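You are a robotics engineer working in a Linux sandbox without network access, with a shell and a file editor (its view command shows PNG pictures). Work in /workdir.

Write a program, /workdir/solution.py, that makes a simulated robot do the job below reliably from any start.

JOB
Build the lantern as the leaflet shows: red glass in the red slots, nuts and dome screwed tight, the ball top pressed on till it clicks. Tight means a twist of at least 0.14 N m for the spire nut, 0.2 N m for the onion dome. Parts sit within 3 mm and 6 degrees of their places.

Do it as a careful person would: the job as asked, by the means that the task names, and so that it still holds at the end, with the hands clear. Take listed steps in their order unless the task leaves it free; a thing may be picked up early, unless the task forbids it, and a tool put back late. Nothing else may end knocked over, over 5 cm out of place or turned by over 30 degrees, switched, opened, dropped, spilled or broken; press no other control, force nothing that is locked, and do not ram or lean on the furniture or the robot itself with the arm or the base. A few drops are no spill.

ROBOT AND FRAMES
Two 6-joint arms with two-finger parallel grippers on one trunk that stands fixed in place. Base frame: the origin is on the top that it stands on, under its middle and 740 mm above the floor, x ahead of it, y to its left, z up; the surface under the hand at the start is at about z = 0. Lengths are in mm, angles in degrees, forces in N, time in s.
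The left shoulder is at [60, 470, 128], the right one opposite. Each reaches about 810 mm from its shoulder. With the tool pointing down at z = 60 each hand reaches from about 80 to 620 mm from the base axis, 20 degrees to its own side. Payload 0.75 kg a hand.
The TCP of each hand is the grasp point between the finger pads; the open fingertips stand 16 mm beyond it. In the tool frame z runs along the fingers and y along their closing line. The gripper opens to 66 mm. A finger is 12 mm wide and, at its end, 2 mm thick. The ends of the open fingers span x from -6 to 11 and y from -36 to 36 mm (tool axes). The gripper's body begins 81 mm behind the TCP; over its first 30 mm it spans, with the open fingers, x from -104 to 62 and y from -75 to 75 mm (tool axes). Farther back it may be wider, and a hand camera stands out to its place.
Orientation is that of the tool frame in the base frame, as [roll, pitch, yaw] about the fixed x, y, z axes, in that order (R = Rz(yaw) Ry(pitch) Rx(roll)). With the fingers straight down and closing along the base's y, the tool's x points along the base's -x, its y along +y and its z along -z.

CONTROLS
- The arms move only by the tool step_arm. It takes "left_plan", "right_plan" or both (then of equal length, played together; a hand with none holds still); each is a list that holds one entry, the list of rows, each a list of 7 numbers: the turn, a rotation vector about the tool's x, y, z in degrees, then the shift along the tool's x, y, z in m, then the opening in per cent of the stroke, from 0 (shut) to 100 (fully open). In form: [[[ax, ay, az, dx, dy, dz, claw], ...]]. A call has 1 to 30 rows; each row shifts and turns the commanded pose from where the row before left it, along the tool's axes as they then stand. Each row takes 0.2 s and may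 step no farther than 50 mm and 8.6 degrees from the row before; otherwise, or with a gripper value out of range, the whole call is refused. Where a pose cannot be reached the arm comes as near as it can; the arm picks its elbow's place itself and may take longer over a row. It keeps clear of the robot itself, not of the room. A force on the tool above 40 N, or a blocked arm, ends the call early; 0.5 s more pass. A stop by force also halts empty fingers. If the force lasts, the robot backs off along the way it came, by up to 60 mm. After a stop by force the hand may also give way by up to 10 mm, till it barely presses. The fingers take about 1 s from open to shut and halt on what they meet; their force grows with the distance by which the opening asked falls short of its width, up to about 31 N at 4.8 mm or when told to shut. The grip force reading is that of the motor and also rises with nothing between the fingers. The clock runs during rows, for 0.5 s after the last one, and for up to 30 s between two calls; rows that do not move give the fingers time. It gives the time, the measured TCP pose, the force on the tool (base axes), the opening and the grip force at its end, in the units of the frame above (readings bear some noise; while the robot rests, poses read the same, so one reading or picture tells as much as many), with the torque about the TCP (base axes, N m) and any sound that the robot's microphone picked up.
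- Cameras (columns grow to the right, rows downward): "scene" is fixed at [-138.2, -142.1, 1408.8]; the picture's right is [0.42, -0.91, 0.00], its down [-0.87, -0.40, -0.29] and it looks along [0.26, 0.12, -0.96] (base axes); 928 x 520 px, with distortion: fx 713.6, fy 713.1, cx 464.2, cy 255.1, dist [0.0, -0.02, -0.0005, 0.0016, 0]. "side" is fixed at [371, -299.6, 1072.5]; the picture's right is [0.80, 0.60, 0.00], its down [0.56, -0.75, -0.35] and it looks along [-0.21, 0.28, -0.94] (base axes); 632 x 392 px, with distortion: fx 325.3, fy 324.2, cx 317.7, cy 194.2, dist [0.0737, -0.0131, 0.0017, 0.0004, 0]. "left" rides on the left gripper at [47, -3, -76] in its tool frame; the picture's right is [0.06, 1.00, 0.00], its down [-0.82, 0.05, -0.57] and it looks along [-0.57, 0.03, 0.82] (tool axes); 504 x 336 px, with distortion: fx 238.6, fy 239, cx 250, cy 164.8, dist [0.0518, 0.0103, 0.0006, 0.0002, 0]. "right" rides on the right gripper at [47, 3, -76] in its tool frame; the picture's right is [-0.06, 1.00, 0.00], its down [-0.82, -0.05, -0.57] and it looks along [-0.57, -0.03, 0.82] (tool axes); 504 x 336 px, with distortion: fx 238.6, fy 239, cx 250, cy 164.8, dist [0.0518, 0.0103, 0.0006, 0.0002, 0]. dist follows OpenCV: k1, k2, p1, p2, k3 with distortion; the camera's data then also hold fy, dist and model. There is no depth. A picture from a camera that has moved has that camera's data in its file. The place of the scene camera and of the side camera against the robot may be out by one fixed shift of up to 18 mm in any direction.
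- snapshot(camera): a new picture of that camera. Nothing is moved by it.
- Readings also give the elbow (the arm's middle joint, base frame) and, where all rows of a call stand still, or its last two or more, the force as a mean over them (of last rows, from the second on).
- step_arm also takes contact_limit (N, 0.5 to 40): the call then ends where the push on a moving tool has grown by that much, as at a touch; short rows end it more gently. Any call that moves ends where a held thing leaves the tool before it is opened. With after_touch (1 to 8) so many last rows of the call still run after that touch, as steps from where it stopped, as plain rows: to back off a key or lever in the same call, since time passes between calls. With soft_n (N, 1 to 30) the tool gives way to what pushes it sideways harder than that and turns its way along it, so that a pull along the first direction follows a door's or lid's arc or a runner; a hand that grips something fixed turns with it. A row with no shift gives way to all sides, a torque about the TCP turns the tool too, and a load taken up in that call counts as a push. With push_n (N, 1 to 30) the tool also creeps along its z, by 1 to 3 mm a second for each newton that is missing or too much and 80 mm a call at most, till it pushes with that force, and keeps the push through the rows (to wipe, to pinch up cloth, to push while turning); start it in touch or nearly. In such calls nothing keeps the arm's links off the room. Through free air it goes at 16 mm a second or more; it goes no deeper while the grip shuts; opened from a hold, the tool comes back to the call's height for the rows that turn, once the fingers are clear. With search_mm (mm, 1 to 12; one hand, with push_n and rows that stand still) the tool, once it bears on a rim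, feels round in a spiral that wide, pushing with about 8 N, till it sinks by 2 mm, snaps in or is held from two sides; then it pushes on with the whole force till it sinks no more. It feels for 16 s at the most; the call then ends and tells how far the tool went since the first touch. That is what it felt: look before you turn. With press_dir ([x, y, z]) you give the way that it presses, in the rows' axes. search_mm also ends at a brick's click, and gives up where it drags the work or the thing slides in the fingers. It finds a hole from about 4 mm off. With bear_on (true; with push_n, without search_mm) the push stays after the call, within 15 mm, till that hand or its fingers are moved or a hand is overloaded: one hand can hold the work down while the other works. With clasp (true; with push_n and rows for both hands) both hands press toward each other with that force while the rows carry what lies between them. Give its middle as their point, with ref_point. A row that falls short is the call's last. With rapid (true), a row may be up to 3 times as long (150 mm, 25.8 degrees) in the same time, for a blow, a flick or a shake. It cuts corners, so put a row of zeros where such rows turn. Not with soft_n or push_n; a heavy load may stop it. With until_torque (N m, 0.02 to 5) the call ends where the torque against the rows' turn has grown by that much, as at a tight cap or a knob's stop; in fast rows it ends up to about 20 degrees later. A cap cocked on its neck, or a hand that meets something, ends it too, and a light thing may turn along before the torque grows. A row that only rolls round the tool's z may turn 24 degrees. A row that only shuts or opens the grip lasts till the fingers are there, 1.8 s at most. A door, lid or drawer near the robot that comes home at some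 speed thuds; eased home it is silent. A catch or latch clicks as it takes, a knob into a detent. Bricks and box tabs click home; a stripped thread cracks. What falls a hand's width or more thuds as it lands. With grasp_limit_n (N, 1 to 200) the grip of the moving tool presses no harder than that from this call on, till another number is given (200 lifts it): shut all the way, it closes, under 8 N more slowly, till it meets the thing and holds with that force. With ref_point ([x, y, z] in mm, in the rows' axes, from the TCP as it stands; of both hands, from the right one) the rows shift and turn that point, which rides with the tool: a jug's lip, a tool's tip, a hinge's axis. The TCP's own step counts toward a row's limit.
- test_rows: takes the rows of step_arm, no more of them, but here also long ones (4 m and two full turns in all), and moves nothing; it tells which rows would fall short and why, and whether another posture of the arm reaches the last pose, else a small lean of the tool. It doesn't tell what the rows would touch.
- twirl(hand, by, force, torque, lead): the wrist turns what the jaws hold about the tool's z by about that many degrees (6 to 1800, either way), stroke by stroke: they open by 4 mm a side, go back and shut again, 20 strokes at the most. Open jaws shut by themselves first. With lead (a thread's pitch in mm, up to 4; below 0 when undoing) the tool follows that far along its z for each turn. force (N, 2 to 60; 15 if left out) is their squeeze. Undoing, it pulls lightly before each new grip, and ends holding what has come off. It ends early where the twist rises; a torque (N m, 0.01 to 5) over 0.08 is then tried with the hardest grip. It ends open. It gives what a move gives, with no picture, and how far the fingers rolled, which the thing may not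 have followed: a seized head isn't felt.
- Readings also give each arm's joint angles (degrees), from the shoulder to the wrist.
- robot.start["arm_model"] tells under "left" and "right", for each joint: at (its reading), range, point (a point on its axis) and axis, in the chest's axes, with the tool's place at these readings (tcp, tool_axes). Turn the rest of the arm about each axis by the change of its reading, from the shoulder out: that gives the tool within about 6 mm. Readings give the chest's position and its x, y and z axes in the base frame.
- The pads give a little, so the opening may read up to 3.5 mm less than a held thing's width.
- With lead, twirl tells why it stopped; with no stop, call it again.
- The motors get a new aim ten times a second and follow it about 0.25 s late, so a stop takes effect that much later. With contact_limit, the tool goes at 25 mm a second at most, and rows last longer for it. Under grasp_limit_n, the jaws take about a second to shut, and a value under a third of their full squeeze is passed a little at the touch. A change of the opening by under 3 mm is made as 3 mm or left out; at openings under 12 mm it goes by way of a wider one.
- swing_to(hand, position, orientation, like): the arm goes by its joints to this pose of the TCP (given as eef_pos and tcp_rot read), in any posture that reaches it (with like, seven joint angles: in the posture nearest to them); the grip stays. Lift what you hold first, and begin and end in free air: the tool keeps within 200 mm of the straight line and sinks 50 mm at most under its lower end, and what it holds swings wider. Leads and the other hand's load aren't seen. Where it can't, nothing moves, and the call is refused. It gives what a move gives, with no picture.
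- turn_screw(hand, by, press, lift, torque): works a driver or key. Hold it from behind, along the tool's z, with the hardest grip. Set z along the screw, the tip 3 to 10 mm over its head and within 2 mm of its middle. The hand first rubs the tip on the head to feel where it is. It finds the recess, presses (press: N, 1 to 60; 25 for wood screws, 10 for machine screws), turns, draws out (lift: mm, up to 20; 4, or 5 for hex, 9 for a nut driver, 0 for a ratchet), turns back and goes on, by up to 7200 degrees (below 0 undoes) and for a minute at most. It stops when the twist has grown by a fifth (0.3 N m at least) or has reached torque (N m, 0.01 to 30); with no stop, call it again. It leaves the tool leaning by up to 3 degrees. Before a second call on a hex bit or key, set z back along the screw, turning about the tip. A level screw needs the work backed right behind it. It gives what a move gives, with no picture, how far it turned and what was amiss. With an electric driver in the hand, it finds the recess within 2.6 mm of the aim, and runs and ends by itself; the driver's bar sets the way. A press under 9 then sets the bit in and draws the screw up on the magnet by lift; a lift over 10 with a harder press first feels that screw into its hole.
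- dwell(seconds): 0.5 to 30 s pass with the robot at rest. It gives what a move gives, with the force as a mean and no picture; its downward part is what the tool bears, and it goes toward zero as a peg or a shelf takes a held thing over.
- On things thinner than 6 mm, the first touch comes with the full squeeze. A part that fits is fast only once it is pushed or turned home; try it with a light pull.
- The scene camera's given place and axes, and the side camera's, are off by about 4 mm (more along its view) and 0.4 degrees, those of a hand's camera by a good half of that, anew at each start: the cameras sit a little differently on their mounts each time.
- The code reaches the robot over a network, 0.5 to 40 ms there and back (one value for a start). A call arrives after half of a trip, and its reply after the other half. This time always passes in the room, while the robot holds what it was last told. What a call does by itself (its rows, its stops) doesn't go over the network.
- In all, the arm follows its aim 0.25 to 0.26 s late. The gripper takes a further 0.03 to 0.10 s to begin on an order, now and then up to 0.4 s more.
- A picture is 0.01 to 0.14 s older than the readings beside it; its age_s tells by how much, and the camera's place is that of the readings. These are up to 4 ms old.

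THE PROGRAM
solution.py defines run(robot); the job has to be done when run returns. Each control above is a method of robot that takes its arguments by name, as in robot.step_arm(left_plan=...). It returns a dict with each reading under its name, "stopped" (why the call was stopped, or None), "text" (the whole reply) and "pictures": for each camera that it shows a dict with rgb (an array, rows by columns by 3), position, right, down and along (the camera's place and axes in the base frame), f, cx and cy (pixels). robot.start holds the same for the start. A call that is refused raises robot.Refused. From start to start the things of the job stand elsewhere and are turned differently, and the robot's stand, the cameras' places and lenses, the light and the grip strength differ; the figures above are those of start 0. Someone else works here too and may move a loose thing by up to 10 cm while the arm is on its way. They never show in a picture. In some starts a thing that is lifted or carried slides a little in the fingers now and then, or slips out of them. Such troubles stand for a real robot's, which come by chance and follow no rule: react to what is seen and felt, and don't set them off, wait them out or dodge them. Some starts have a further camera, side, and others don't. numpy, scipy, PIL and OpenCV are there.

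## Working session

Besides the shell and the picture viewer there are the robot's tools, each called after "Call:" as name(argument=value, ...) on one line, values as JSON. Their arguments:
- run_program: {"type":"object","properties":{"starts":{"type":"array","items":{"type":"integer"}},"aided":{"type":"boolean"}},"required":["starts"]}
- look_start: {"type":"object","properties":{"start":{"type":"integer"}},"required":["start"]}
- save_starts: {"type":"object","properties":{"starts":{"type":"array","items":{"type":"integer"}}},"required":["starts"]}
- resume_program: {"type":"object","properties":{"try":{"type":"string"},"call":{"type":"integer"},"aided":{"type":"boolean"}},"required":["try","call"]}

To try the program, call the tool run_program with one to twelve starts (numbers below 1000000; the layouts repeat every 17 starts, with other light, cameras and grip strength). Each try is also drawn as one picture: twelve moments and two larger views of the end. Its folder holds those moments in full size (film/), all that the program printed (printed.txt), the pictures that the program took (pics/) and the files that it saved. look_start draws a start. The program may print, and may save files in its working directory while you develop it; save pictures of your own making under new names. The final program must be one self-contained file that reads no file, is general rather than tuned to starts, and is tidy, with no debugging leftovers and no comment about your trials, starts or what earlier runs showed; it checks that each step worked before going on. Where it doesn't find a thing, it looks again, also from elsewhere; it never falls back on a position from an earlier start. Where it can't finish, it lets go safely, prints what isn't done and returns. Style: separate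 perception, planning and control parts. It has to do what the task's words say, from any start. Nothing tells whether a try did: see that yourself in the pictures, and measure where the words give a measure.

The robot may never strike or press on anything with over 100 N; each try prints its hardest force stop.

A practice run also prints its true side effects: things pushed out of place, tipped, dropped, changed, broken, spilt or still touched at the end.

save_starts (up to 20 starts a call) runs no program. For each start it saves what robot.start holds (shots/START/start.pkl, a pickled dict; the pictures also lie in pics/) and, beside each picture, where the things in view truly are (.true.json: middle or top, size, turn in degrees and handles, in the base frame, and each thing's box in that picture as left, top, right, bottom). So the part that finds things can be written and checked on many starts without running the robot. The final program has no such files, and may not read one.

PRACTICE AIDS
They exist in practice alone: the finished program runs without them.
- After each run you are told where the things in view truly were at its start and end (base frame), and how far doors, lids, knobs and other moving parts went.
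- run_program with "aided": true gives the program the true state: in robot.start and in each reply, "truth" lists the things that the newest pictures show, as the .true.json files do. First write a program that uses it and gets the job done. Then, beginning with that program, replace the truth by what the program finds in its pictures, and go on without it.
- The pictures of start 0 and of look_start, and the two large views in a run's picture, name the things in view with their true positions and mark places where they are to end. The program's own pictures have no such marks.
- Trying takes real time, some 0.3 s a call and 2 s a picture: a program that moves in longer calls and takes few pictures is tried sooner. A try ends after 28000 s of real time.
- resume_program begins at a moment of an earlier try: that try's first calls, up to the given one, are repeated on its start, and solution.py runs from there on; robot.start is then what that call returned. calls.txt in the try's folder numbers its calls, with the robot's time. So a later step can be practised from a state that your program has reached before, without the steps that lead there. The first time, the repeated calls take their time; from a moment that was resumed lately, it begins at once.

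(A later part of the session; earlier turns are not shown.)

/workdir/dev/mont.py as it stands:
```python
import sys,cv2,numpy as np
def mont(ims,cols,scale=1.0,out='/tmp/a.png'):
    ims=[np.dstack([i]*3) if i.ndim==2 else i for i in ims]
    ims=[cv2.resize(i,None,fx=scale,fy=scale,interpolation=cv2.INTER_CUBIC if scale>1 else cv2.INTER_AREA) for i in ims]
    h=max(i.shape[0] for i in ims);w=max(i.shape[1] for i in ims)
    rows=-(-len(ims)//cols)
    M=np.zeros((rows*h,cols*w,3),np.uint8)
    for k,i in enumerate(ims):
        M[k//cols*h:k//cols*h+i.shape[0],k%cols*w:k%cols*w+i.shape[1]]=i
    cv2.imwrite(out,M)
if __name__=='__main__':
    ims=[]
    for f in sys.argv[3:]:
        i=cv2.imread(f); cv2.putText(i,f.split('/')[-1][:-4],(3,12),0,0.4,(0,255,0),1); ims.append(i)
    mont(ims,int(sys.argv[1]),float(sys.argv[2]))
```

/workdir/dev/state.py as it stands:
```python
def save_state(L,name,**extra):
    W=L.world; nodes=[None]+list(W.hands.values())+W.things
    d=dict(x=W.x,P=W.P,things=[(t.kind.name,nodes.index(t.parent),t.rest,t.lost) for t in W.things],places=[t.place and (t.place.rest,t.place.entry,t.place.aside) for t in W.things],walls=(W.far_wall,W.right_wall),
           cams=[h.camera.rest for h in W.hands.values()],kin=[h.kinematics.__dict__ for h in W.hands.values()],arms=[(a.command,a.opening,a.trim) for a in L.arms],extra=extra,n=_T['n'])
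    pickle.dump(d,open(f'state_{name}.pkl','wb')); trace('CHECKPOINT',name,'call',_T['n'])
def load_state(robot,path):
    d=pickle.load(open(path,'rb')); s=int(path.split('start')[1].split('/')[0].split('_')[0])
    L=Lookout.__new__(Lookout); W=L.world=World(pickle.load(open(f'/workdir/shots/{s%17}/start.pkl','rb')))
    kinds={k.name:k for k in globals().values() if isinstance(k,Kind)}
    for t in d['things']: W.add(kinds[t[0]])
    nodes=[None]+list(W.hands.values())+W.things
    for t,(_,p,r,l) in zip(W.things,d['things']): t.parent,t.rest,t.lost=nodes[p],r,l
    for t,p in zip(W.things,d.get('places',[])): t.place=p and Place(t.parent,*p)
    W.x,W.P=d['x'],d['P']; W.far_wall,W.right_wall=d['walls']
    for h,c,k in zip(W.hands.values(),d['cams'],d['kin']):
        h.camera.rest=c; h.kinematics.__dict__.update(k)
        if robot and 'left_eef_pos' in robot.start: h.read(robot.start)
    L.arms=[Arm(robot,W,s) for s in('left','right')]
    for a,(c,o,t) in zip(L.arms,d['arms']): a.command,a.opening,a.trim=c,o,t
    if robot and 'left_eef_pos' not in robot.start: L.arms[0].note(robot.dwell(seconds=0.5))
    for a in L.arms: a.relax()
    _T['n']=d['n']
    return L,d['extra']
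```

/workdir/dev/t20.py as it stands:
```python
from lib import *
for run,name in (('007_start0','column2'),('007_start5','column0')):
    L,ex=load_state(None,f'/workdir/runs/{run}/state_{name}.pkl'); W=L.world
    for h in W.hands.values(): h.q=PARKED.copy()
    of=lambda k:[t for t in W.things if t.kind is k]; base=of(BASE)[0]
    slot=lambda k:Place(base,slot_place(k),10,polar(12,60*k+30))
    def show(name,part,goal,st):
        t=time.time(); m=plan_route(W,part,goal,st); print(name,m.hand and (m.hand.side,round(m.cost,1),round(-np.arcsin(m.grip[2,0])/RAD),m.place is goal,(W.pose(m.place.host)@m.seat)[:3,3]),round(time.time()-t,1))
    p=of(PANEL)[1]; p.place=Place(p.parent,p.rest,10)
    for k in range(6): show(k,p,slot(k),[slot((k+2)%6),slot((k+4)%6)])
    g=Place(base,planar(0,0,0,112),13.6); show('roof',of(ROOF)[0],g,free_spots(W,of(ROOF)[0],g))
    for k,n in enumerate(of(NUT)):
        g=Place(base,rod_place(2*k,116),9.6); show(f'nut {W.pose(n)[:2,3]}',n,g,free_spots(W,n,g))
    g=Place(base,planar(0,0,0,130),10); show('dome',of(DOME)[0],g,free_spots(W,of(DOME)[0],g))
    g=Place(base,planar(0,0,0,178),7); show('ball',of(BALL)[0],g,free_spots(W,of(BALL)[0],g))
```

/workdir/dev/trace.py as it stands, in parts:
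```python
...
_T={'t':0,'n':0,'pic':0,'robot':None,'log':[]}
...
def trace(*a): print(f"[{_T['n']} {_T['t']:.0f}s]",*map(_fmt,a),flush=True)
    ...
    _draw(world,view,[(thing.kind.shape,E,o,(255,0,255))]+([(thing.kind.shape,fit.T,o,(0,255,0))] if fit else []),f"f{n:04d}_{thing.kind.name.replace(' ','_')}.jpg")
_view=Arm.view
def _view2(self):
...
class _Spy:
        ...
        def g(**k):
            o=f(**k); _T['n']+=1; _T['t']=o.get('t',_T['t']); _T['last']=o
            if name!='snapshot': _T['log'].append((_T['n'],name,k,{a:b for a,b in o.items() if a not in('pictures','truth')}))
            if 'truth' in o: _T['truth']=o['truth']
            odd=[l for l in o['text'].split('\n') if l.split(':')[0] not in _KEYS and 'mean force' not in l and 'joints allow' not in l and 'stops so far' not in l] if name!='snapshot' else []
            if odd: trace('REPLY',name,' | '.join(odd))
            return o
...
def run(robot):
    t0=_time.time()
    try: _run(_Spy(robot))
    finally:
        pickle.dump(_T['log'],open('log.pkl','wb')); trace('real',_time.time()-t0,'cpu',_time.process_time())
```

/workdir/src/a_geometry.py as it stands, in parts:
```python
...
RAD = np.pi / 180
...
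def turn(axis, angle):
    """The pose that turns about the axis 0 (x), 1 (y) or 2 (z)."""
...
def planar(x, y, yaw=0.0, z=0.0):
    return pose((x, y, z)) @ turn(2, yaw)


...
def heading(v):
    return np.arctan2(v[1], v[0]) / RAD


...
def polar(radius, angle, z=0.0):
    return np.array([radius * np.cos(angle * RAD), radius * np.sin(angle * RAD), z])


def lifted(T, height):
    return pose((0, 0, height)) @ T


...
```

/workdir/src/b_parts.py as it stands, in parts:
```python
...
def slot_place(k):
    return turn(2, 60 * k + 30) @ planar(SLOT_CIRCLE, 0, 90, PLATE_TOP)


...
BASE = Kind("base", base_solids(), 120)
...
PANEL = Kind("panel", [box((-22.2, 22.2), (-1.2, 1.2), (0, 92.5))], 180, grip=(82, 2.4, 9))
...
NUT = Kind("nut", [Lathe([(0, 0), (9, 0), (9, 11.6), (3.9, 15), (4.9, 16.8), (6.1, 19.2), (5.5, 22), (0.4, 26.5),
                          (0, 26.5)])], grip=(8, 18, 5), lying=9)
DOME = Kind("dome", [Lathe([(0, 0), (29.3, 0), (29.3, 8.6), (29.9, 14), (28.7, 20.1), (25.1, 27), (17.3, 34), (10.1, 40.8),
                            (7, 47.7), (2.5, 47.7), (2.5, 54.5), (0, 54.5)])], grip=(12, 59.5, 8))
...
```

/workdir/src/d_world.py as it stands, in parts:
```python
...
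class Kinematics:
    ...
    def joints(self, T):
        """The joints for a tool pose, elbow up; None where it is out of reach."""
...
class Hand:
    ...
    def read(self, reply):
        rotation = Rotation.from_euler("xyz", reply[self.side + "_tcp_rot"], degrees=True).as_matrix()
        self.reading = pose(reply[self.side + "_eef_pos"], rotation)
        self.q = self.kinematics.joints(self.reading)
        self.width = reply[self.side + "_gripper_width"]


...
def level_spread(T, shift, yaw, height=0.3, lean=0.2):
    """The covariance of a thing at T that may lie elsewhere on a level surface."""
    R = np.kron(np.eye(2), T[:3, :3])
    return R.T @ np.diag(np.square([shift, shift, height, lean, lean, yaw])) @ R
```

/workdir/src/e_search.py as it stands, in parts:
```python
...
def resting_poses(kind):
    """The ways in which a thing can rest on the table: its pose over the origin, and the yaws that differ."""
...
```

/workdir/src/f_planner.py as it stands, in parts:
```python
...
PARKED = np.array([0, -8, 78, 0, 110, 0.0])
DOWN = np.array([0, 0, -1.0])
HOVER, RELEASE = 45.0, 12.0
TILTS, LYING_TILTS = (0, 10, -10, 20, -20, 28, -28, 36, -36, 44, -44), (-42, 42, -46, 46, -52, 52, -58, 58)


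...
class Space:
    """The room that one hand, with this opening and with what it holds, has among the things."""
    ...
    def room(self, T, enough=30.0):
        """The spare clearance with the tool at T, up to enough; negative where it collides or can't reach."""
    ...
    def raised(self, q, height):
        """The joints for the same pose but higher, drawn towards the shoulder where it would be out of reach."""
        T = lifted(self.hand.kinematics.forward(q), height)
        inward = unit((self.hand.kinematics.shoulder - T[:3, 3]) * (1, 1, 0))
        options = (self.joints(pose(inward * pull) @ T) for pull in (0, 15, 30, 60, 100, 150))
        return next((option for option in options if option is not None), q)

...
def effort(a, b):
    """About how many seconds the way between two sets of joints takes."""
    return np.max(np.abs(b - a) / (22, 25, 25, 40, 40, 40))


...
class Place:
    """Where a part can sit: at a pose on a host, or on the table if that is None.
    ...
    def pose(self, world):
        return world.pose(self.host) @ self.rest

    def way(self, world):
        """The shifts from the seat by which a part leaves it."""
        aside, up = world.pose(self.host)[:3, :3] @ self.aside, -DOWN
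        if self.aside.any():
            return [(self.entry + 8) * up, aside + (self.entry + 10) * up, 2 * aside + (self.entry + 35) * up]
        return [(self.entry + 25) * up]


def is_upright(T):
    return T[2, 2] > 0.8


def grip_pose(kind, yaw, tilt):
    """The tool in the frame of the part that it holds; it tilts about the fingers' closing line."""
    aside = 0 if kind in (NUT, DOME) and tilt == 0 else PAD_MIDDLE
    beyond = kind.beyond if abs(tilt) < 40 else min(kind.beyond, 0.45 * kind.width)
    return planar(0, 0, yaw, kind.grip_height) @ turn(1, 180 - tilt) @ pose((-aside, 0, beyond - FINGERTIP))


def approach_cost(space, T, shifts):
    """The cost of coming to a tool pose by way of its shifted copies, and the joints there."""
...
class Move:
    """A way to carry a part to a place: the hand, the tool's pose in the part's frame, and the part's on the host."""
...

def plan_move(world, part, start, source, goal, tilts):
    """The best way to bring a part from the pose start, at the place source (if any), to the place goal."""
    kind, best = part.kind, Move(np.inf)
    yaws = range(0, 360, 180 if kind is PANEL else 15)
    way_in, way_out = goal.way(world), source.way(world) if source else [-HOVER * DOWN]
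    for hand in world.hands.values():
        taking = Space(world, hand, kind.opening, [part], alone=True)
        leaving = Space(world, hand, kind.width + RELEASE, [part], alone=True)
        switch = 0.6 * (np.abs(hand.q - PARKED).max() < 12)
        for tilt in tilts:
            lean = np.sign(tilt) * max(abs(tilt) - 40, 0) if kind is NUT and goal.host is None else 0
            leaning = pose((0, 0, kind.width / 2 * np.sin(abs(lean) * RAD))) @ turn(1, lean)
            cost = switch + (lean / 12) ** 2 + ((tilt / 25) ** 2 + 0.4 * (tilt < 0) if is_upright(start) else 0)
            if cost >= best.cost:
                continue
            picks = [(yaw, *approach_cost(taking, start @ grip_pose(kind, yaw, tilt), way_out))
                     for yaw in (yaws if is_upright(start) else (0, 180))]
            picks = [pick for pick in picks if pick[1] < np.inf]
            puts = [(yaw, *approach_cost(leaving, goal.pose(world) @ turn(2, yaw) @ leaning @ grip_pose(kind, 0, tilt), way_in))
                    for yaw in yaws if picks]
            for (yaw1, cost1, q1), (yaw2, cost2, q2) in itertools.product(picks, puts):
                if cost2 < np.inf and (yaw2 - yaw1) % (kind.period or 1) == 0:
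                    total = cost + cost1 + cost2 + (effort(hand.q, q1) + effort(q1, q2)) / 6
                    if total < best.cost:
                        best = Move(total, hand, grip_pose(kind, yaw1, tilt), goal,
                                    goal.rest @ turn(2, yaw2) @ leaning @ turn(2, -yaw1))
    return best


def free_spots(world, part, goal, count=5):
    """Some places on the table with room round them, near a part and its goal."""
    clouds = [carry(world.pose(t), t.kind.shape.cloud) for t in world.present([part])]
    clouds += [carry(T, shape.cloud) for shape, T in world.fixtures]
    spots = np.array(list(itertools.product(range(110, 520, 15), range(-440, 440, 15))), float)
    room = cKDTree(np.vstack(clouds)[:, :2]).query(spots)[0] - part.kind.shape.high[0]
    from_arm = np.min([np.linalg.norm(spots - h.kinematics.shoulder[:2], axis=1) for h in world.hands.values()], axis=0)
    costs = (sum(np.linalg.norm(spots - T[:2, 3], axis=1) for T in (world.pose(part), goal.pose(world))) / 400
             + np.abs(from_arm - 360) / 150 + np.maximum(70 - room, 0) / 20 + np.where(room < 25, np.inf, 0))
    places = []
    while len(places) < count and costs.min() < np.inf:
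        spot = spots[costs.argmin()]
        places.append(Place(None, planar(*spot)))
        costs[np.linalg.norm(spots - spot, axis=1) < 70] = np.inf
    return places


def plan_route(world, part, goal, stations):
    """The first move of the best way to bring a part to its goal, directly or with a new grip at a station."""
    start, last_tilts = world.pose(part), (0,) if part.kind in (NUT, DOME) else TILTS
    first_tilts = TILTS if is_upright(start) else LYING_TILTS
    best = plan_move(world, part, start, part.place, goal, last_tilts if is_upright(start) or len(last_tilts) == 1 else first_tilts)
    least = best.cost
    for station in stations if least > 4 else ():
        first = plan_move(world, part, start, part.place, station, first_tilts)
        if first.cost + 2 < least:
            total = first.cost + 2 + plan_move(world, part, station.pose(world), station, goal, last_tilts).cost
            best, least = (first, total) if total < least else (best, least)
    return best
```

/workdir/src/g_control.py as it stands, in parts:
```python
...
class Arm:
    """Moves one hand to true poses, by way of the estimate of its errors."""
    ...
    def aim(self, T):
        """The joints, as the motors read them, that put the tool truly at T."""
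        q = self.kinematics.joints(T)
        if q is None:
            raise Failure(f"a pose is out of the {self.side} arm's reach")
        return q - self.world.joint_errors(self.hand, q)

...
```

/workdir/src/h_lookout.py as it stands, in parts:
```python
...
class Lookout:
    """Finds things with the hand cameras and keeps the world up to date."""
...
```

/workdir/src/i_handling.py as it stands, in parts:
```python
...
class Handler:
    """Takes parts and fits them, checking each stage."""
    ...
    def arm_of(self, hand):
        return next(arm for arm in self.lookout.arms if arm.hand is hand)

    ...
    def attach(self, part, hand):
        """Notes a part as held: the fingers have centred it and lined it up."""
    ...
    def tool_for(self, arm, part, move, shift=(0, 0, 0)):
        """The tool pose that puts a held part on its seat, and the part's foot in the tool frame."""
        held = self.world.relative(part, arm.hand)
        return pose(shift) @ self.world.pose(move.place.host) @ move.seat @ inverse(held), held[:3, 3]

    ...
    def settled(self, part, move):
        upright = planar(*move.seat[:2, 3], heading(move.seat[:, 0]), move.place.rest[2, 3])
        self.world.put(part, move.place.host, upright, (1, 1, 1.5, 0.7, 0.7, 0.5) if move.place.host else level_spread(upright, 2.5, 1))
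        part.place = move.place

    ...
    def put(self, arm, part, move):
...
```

```bash
cd /workdir; python3 - <<'E'
def sub(p,a,b,n=1):
    s=open(p).read(); assert a in s,(p,a); open(p,'w').write(s.replace(a,b) if n==0 else s.replace(a,b,n))
p='src/f_planner.py'
sub(p,'''TILTS, LYING_TILTS = (0, 10, -10, 20, -20, 28, -28, 36, -36, 44, -44), (-42, 42, -46, 46, -52, 52, -58, 58)
''','')
s=open(p).read()
a=s.index('def plan_move'); b=s.index('def free_spots')
s=s[:a]+'''def grip_choices(kind, start, goal, seat):
    """The tilts with which a part may be held, each with the lean that the part may be left with, and a cost."""
    screwed = kind in (NUT, DOME) and goal.host is not None
    if not is_upright(seat):
        choices = [(tilt, 0, ((tilt - 90) / 25) ** 2) for tilt in (90, 75, 105, 60, 120)]
    elif not is_upright(start):
        leans = (2, 6, 12, 18) if kind is NUT else (0, 0)
        choices = [] if screwed else [(tilt, lean, (lean / 12) ** 2) for tilt, lean in zip((42, 46, 52, 58), leans)]
    else:
        choices = [(tilt, 0, (tilt / 25) ** 2) for tilt in ((0,) if screwed else (0, 10, 20, 28, 36, 44))]
    return [(sign * tilt, sign * lean, cost + 0.4 * (sign < 0 and is_upright(start)))
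            for tilt, lean, cost in choices for sign in ((1, -1) if tilt else (1,))]


def plan_move(world, part, start, source, goal):
    """The best way to bring a part from the pose start, at the place source (if any), to the place goal."""
    kind, seat, best = part.kind, goal.pose(world), Move(np.inf)
    yaws1, yaws2 = [range(0, 360, 15 if is_upright(T) and kind is not PANEL else 180) for T in (start, seat)]
    way_out, way_in = source.way(world) if source else [-HOVER * DOWN], goal.way(world)
    for hand in world.hands.values():
        taking = Space(world, hand, kind.opening, [part], alone=True)
        leaving = Space(world, hand, kind.width + RELEASE, [part], alone=True)
        for tilt, lean, cost in grip_choices(kind, start, goal, seat):
            cost += 0.6 * (np.abs(hand.q - PARKED).max() < 12)
            if cost >= best.cost:
                continue
            leaning = pose((0, 0, kind.width / 2 * np.sin(abs(lean) * RAD))) @ turn(1, lean)
            picks = [(yaw, *approach_cost(taking, start @ grip_pose(kind, yaw, tilt), way_out)) for yaw in yaws1]
            picks = [pick for pick in picks if pick[1] < np.inf]
            puts = [(yaw, *approach_cost(leaving, seat @ turn(2, yaw) @ leaning @ grip_pose(kind, 0, tilt), way_in))
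                    for yaw in yaws2 if picks]
            for (yaw1, cost1, q1), (yaw2, cost2, q2) in itertools.product(picks, puts):
                if cost2 < np.inf and (yaw2 - yaw1) % (kind.period or 1) == 0:
                    total = cost + cost1 + cost2 + (effort(hand.q, q1) + effort(q1, q2)) / 6
                    if total < best.cost:
                        best = Move(total, hand, grip_pose(kind, yaw1, tilt), goal,
                                    goal.rest @ turn(2, yaw2) @ leaning @ turn(2, -yaw1))
    return best


'''+s[b:s.index('def plan_route')]+'''def lying_at(world, kind, spot):
    """A place for a part to lie at a spot, with its top towards the nearer arm, from where it is easily stood up."""
    toward = min((hand.kinematics.shoulder - spot.rest[:3, 3] for hand in world.hands.values()), key=np.linalg.norm)
    return Place(None, spot.rest @ turn(2, heading(toward)) @ resting_poses(kind)[1][0])


def plan_route(world, part, goal, stations):
    """The first move of the best way to bring a part to its goal, directly or with new grips at a station."""
    start = world.pose(part)
    routes = [[goal]] + [[station, goal] for station in stations]
    if not is_upright(start):
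        routes += [[lying_at(world, part.kind, station), station, goal] for station in stations if station.host is None]
    best, least = Move(np.inf), np.inf
    for route in routes:
        moves, total, T, source = [], 2.0 * len(route), start, part.place
        for place in route:
            if total + len(route) - len(moves) < least:
                moves.append(plan_move(world, part, T, source, place))
                total, T, source = total + moves[-1].cost, place.pose(world), place
        if len(moves) == len(route) and total < least:
            best, least = moves[0], total
    return best
'''
open(p,'w').write(s)
sub('src/i_handling.py','''        upright = planar(*move.seat[:2, 3], heading(move.seat[:, 0]), move.place.rest[2, 3])
        self.world.put(part, move.place.host, upright, (1, 1, 1.5, 0.7, 0.7, 0.5) if move.place.host else level_spread(upright, 2.5, 1))
''','''        rest = move.place.rest
        if is_upright(rest):
            rest = planar(*rest[:2, 3], heading(move.seat[:, 0]), rest[2, 3])
        self.world.put(part, move.place.host, rest, (1, 1, 1.5, 0.7, 0.7, 0.5) if move.place.host else level_spread(rest, 2.5, 3))
''')
E
python3 dev/build.py dev/x4.py dev/state.py dev/trace.py; cd dev;  OMP_NUM_THREADS=1 python3 t20.py | grep -v "^[0-5]"
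```

```text
roof ('right', np.float64(1.8), 10, True, array([316.53,  15.42, 112.07])) 0.7
nut [ 151.62 -258.36] ('right', np.float64(3.1), -42, False, array([155.  , -35.  ,   0.31])) 3.2
nut [ 300.3  -423.18] ('right', np.float64(1.6), -90, False, array([157.82, -22.05,   9.  ])) 0.7
nut [441.92  -8.59] None 0.5
dome ('right', np.float64(1.4), 0, False, array([ 110., -110.,    0.])) 3.5
ball ('right', np.float64(2.6), 20, True, array([316.62,  15.5 , 178.07])) 0.7
roof ('right', np.float64(1.4), 0, True, array([253.1 , -26.44, 111.81])) 0.5
nut [ 413.65 -261.76] ('right', np.float64(2.2), -42, False, array([ 425.  , -275.  ,    0.31])) 3.2
nut [ 467.55 -122.31] ('right', np.float64(1.8), -90, False, array([ 450.4 , -161.79,    9.  ])) 0.9
nut [460.59 -68.98] ('right', np.float64(2.0), -90, False, array([ 374.22, -145.48,    9.  ])) 0.5
dome ('right', np.float64(1.4), 0, True, array([253.08, -26.44, 129.81])) 0.1
ball ('right', np.float64(1.6), 0, True, array([253.  , -26.42, 177.81])) 0.4
```

Call:
resume_program(try="007_start5", call=307, aided=true)

```text
start 5: the program crashed; ended at 415 s after 10 calls; force stops 0; side effects: ln panel5 is still touched; picture: runs/008_start5/film.png
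truly, at the start (base frame, mm): lantern base middle [247.0, -27.0, 63.0], turned -89.0 degrees; candle socket middle [512.0, -415.0, 14.0], turned 11.0 degrees; short candle middle [388.0, -121.0, 29.0], turned -100.0 degrees; lantern column middle [130.0, 351.0, 60.0], turned -62.0 degrees; pierced brass panel middle [373.0, 370.0, 59.0], turned -24.0 degrees; lantern column middle [153.0, 307.0, 60.0], turned -62.0 degrees; red glass panel middle [388.0, 221.0, 59.0], turned -24.0 degrees; lantern column middle [176.0, 263.0, 60.0], turned -62.0 degrees; pierced brass panel middle [378.0, 320.0, 59.0], turned -24.0 degrees; lantern column middle [199.0, 219.0, 60.0], turned -62.0 degrees; red glass panel middle [394.0, 171.0, 59.0], turned -24.0 degrees; lantern column middle [223.0, 174.0, 60.0], turned -62.0 degrees; pierced brass panel middle [383.0, 270.0, 59.0], turned -24.0 degrees; lantern column middle [246.0, 130.0, 60.0], turned -62.0 degrees; red glass panel middle [399.0, 121.0, 59.0], turned -24.0 degrees; lantern roof middle [261.0, -277.0, 14.0], turned -84.0 degrees
truly, at the end (base frame, mm): lantern base middle [247.0, -27.0, 63.0], turned -89.0 degrees; candle socket middle [247.0, -26.0, 30.0], turned 175.0 degrees; short candle middle [247.0, -26.0, 57.0], turned -76.0 degrees; lantern column middle [246.0, 35.0, 64.0], turned -14.0 degrees; pierced brass panel middle [373.0, 370.0, 59.0], turned -24.0 degrees; lantern column middle [193.0, 3.0, 64.0], turned -74.0 degrees; red glass panel middle [388.0, 221.0, 59.0], turned -24.0 degrees; lantern column middle [300.0, 5.0, 64.0], turned -59.0 degrees; pierced brass panel middle [378.0, 320.0, 59.0], turned -24.0 degrees; lantern column middle [194.0, -59.0, 64.0], turned -74.0 degrees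; red glass panel middle [394.0, 171.0, 59.0], turned -24.0 degrees; lantern column middle [301.0, -57.0, 64.0], turned -75.0 degrees; pierced brass panel middle [383.0, 270.0, 59.0], turned -24.0 degrees; lantern column middle [248.0, -88.0, 64.0], turned -74.0 degrees; red glass panel middle [399.0, 120.0, 91.0], turned -24.0 degrees; lantern roof middle [261.0, -277.0, 14.0], turned -84.0 degrees
resume /workdir/runs/007_start5/state_column0.pkl
[307 0s] move panel left 1.64 tilt 20.00 direct True [226.83 -73.46  15.79]
[309 407s] fit 309 panel rack match 0.93 n 42 cost 0.03 d [ 0.04  0.03 -0.02  0.01 -0.    0.01]
[309 407s] fit 309 panel match 0.94 n 83 cost 3.83 d [-0.35  1.44 -0.06  2.66 -0.13  0.15]
[310 409s] settle 18 [ 0.47 -0.79  1.28 -0.1   0.02 -0.16] [0. 0. 0. 0. 0. 0.]
[311 410s] settle 8 [ 1.    0.11  0.95 -0.21  0.07  0.17] [-0.33  0.55 -0.64  0.03 -0.01  0.09]
[312 410s] fit 312 panel rack match 0.77 n 103 cost 3.38 d [ 0.18  0.22 -0.39 -0.07 -0.13 -0.01]
[312 410s] fit 312 panel match 0.89 n 129 cost 1.18 d [0.53 0.18 0.41 0.09 0.13 0.05]
[313 411s] settle 4 [ 1.11  0.42  0.71 -0.08  0.17  0.12] [-0.33  0.55 -0.64  0.03 -0.01  0.09]
[314 412s] settle 0.50 [ 0.68  1.19 -0.42  0.03  0.24  0.23] [-1.11  0.26 -0.99  0.05 -0.06  0.02]
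[315 413s] settle 0.10 [ 0.47 -0.19 -0.97  0.14 -0.32 -0.19] [-1.58 -0.57 -0.79  0.04 -0.13 -0.12]
[316 414s] gripped panel 1.30 23.30
[317 415s] lifted 1.30 [404.16 118.09  43.59]
[317 415s] real 12.36 cpu 2.23
Traceback (most recent call last):
  File "solution.py", line 1828, in run
    try: _run(_Spy(robot))
         ~~~~^^^^^^^^^^^^^
  File "solution.py", line 1754, in run
    arm,move=fetch(H,p,slot(base,k),lambda:[slot(base,j) for j in slots[i+1:]]); H.put(arm,p,move)
                                                                                 ~~~~~^^^^^^^^^^^^
  File "solution.py", line 1715, in put
    self.bring(arm, part, move)
    ~~~~~~~~~~^^^^^^^^^^^^^^^^^
  File "solution.py", line 1669, in bring
    arm.travel(self.tool_for(arm, part, move, way[-1])[0], still=0)
    ~~~~~~~~~~^^^^^^^^^^^^^^^^^^^^^^^^^^^^^^^^^^^^^^^^^^^^^^^^^^^^^
  File "solution.py", line 1290, in travel
    raise Failure(f"the {self.side} arm has no clear way")
<run_path>.Failure: the left arm has no clear way
```

```bash
cd /workdir; python3 - <<'E'
def sub(p,a,b,n=1):
    s=open(p).read(); assert a in s,(p,a); open(p,'w').write(s.replace(a,b) if n==0 else s.replace(a,b,n))
sub('dev/trace.py',"""    finally:
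""","""    except Exception:
        import traceback; print(''.join(traceback.format_exc().splitlines(True)[-12:]))
    finally:
        if 'L' in _T: save_state(_T['L'],'end')
""")
sub('dev/trace.py',"_view=Arm.view","""_init=Lookout.__init__
def _init2(self,robot): _init(self,robot); _T['L']=self
Lookout.__init__=_init2
_travel=Arm.travel
def _travel2(self,T,*a,**k):
    try: return _travel(self,T,*a,**k)
    except Failure as e:
        save_state(_T['L'],f"noway{_T['n']}",T=T,side=self.side); raise
Arm.travel=_travel2
_view=Arm.view""")
sub('dev/state.py',"    _T['n']=d['n']","    _T['n']=d['n']; _T['L']=L")
sub('dev/state.py',"cams=[","qs=[(h.q,h.width) for h in W.hands.values()],cams=[")
sub('dev/state.py',"    L.arms=[","    if not robot:\n        for h,(q,w) in zip(W.hands.values(),d.get('qs',[])): h.q,h.width=q,w\n    L.arms=[")
E
cat > dev/t22.py <<'E'
from lib import *
L,ex=load_state(None,'/workdir/runs/007_start5/state_column0.pkl'); W=L.world
for h in W.hands.values(): h.q=PARKED.copy()
of=lambda k:[t for t in W.things if t.kind is k]; base=of(BASE)[0]; H=Handler(L)
p=min(of(PANEL),key=lambda p:W.pose(p)[1,3]); p.place=Place(p.parent,p.rest,10); g=Place(base,slot_place(2),10,polar(12,150))
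m=plan_route(W,p,g,[]); arm=H.arm_of(m.hand); arm.hand.q=arm.aim(W.pose(p)@m.grip); H.attach(p,arm.hand); arm.hand.q=arm.aim(lifted(arm.tool,35)); arm.hand.width=1.3
T=H.tool_for(arm,p,m,g.way(W)[-1])[0]; S=Space(W,arm.hand,1.3); a,b=arm.kinematics.joints(arm.tool),S.joints(T); print(a,b,S.room(arm.tool),S.room(T))
for hgt in (25,50,90,140,200):
    ra,rb=S.raised(a,hgt),S.raised(b,hgt); f=arm.kinematics.forward
    print(hgt,f(rb)[:3,3]-T[:3,3],[round(float(min(S.room(f(u+s*(v-u))) for s in np.linspace(0,1,20))),1) for u,v in ((a,ra),(ra,rb),(rb,b))])
L,ex=load_state(None,'/workdir/runs/007_start0/state_column2.pkl'); W=L.world
n=[t for t in W.things if t.kind is NUT][2]; print(W.pose(n))
for h in W.hands.values():
    S=Space(W,h,NUT.opening,[n],alone=True)
    print(h.side,[(y,t,[round(float(S.room(lifted(W.pose(n)@grip_pose(NUT,y,t),z))),1) for z in (0,45)]) for y,sg in((0,1),(180,-1)) for t in sg*np.array((46,58,75,90,105,120))])
E
cd dev;  OMP_NUM_THREADS=1 python3 t22.py | sed 's/np.int64//g'
```

```text
[-48.73  26.93  77.86   9.93  57.27 -28.71] [-79.81  51.75  34.35  15.56  81.15 -51.13] 22.98607187728429 12.700122678490196
25 [ 0. -0. 25.] [23.0, -3.2, 12.7]
50 [-3.98 14.46 50.  ] [23.0, -2.7, 2.0]
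90 [-7.96 28.93 90.  ] [23.0, 23.5, 1.8]
140 [-15.91  57.85 140.  ] [23.0, 29.3, 0.7]
200 [-39.78 144.63 200.  ] [23.0, 25.3, -3.2]
[[ -0.    -0.08  -1.   441.92]
 [  0.    -1.     0.08  -8.59]
 [ -1.    -0.     0.     8.56]
 [  0.     0.     0.     1.  ]]
left [(0, (46), [-0.5, -14.4]), (0, (58), [-24.3, -12.2]), (0, (75), [-18.4, 7.8]), (0, (90), [-inf, -inf]), (0, (105), [-inf, -inf]), (0, (120), [-inf, -inf]), (180, (-46), [-21.9, -14.4]), (180, (-58), [-22.0, -12.2]), (180, (-75), [-21.0, 0.9]), (180, (-90), [-inf, -inf]), (180, (-105), [-inf, -inf]), (180, (-120), [-inf, -inf])]
right [(0, (46), [-0.5, -14.4]), (0, (58), [-24.3, -12.2]), (0, (75), [-18.4, 7.8]), (0, (90), [-inf, -inf]), (0, (105), [-inf, -inf]), (0, (120), [-inf, -inf]), (180, (-46), [-21.9, -14.4]), (180, (-58), [-22.0, -12.2]), (180, (-75), [-21.0, 0.9]), (180, (-90), [-inf, -inf]), (180, (-105), [-inf, -inf]), (180, (-120), [-inf, -inf])]
```

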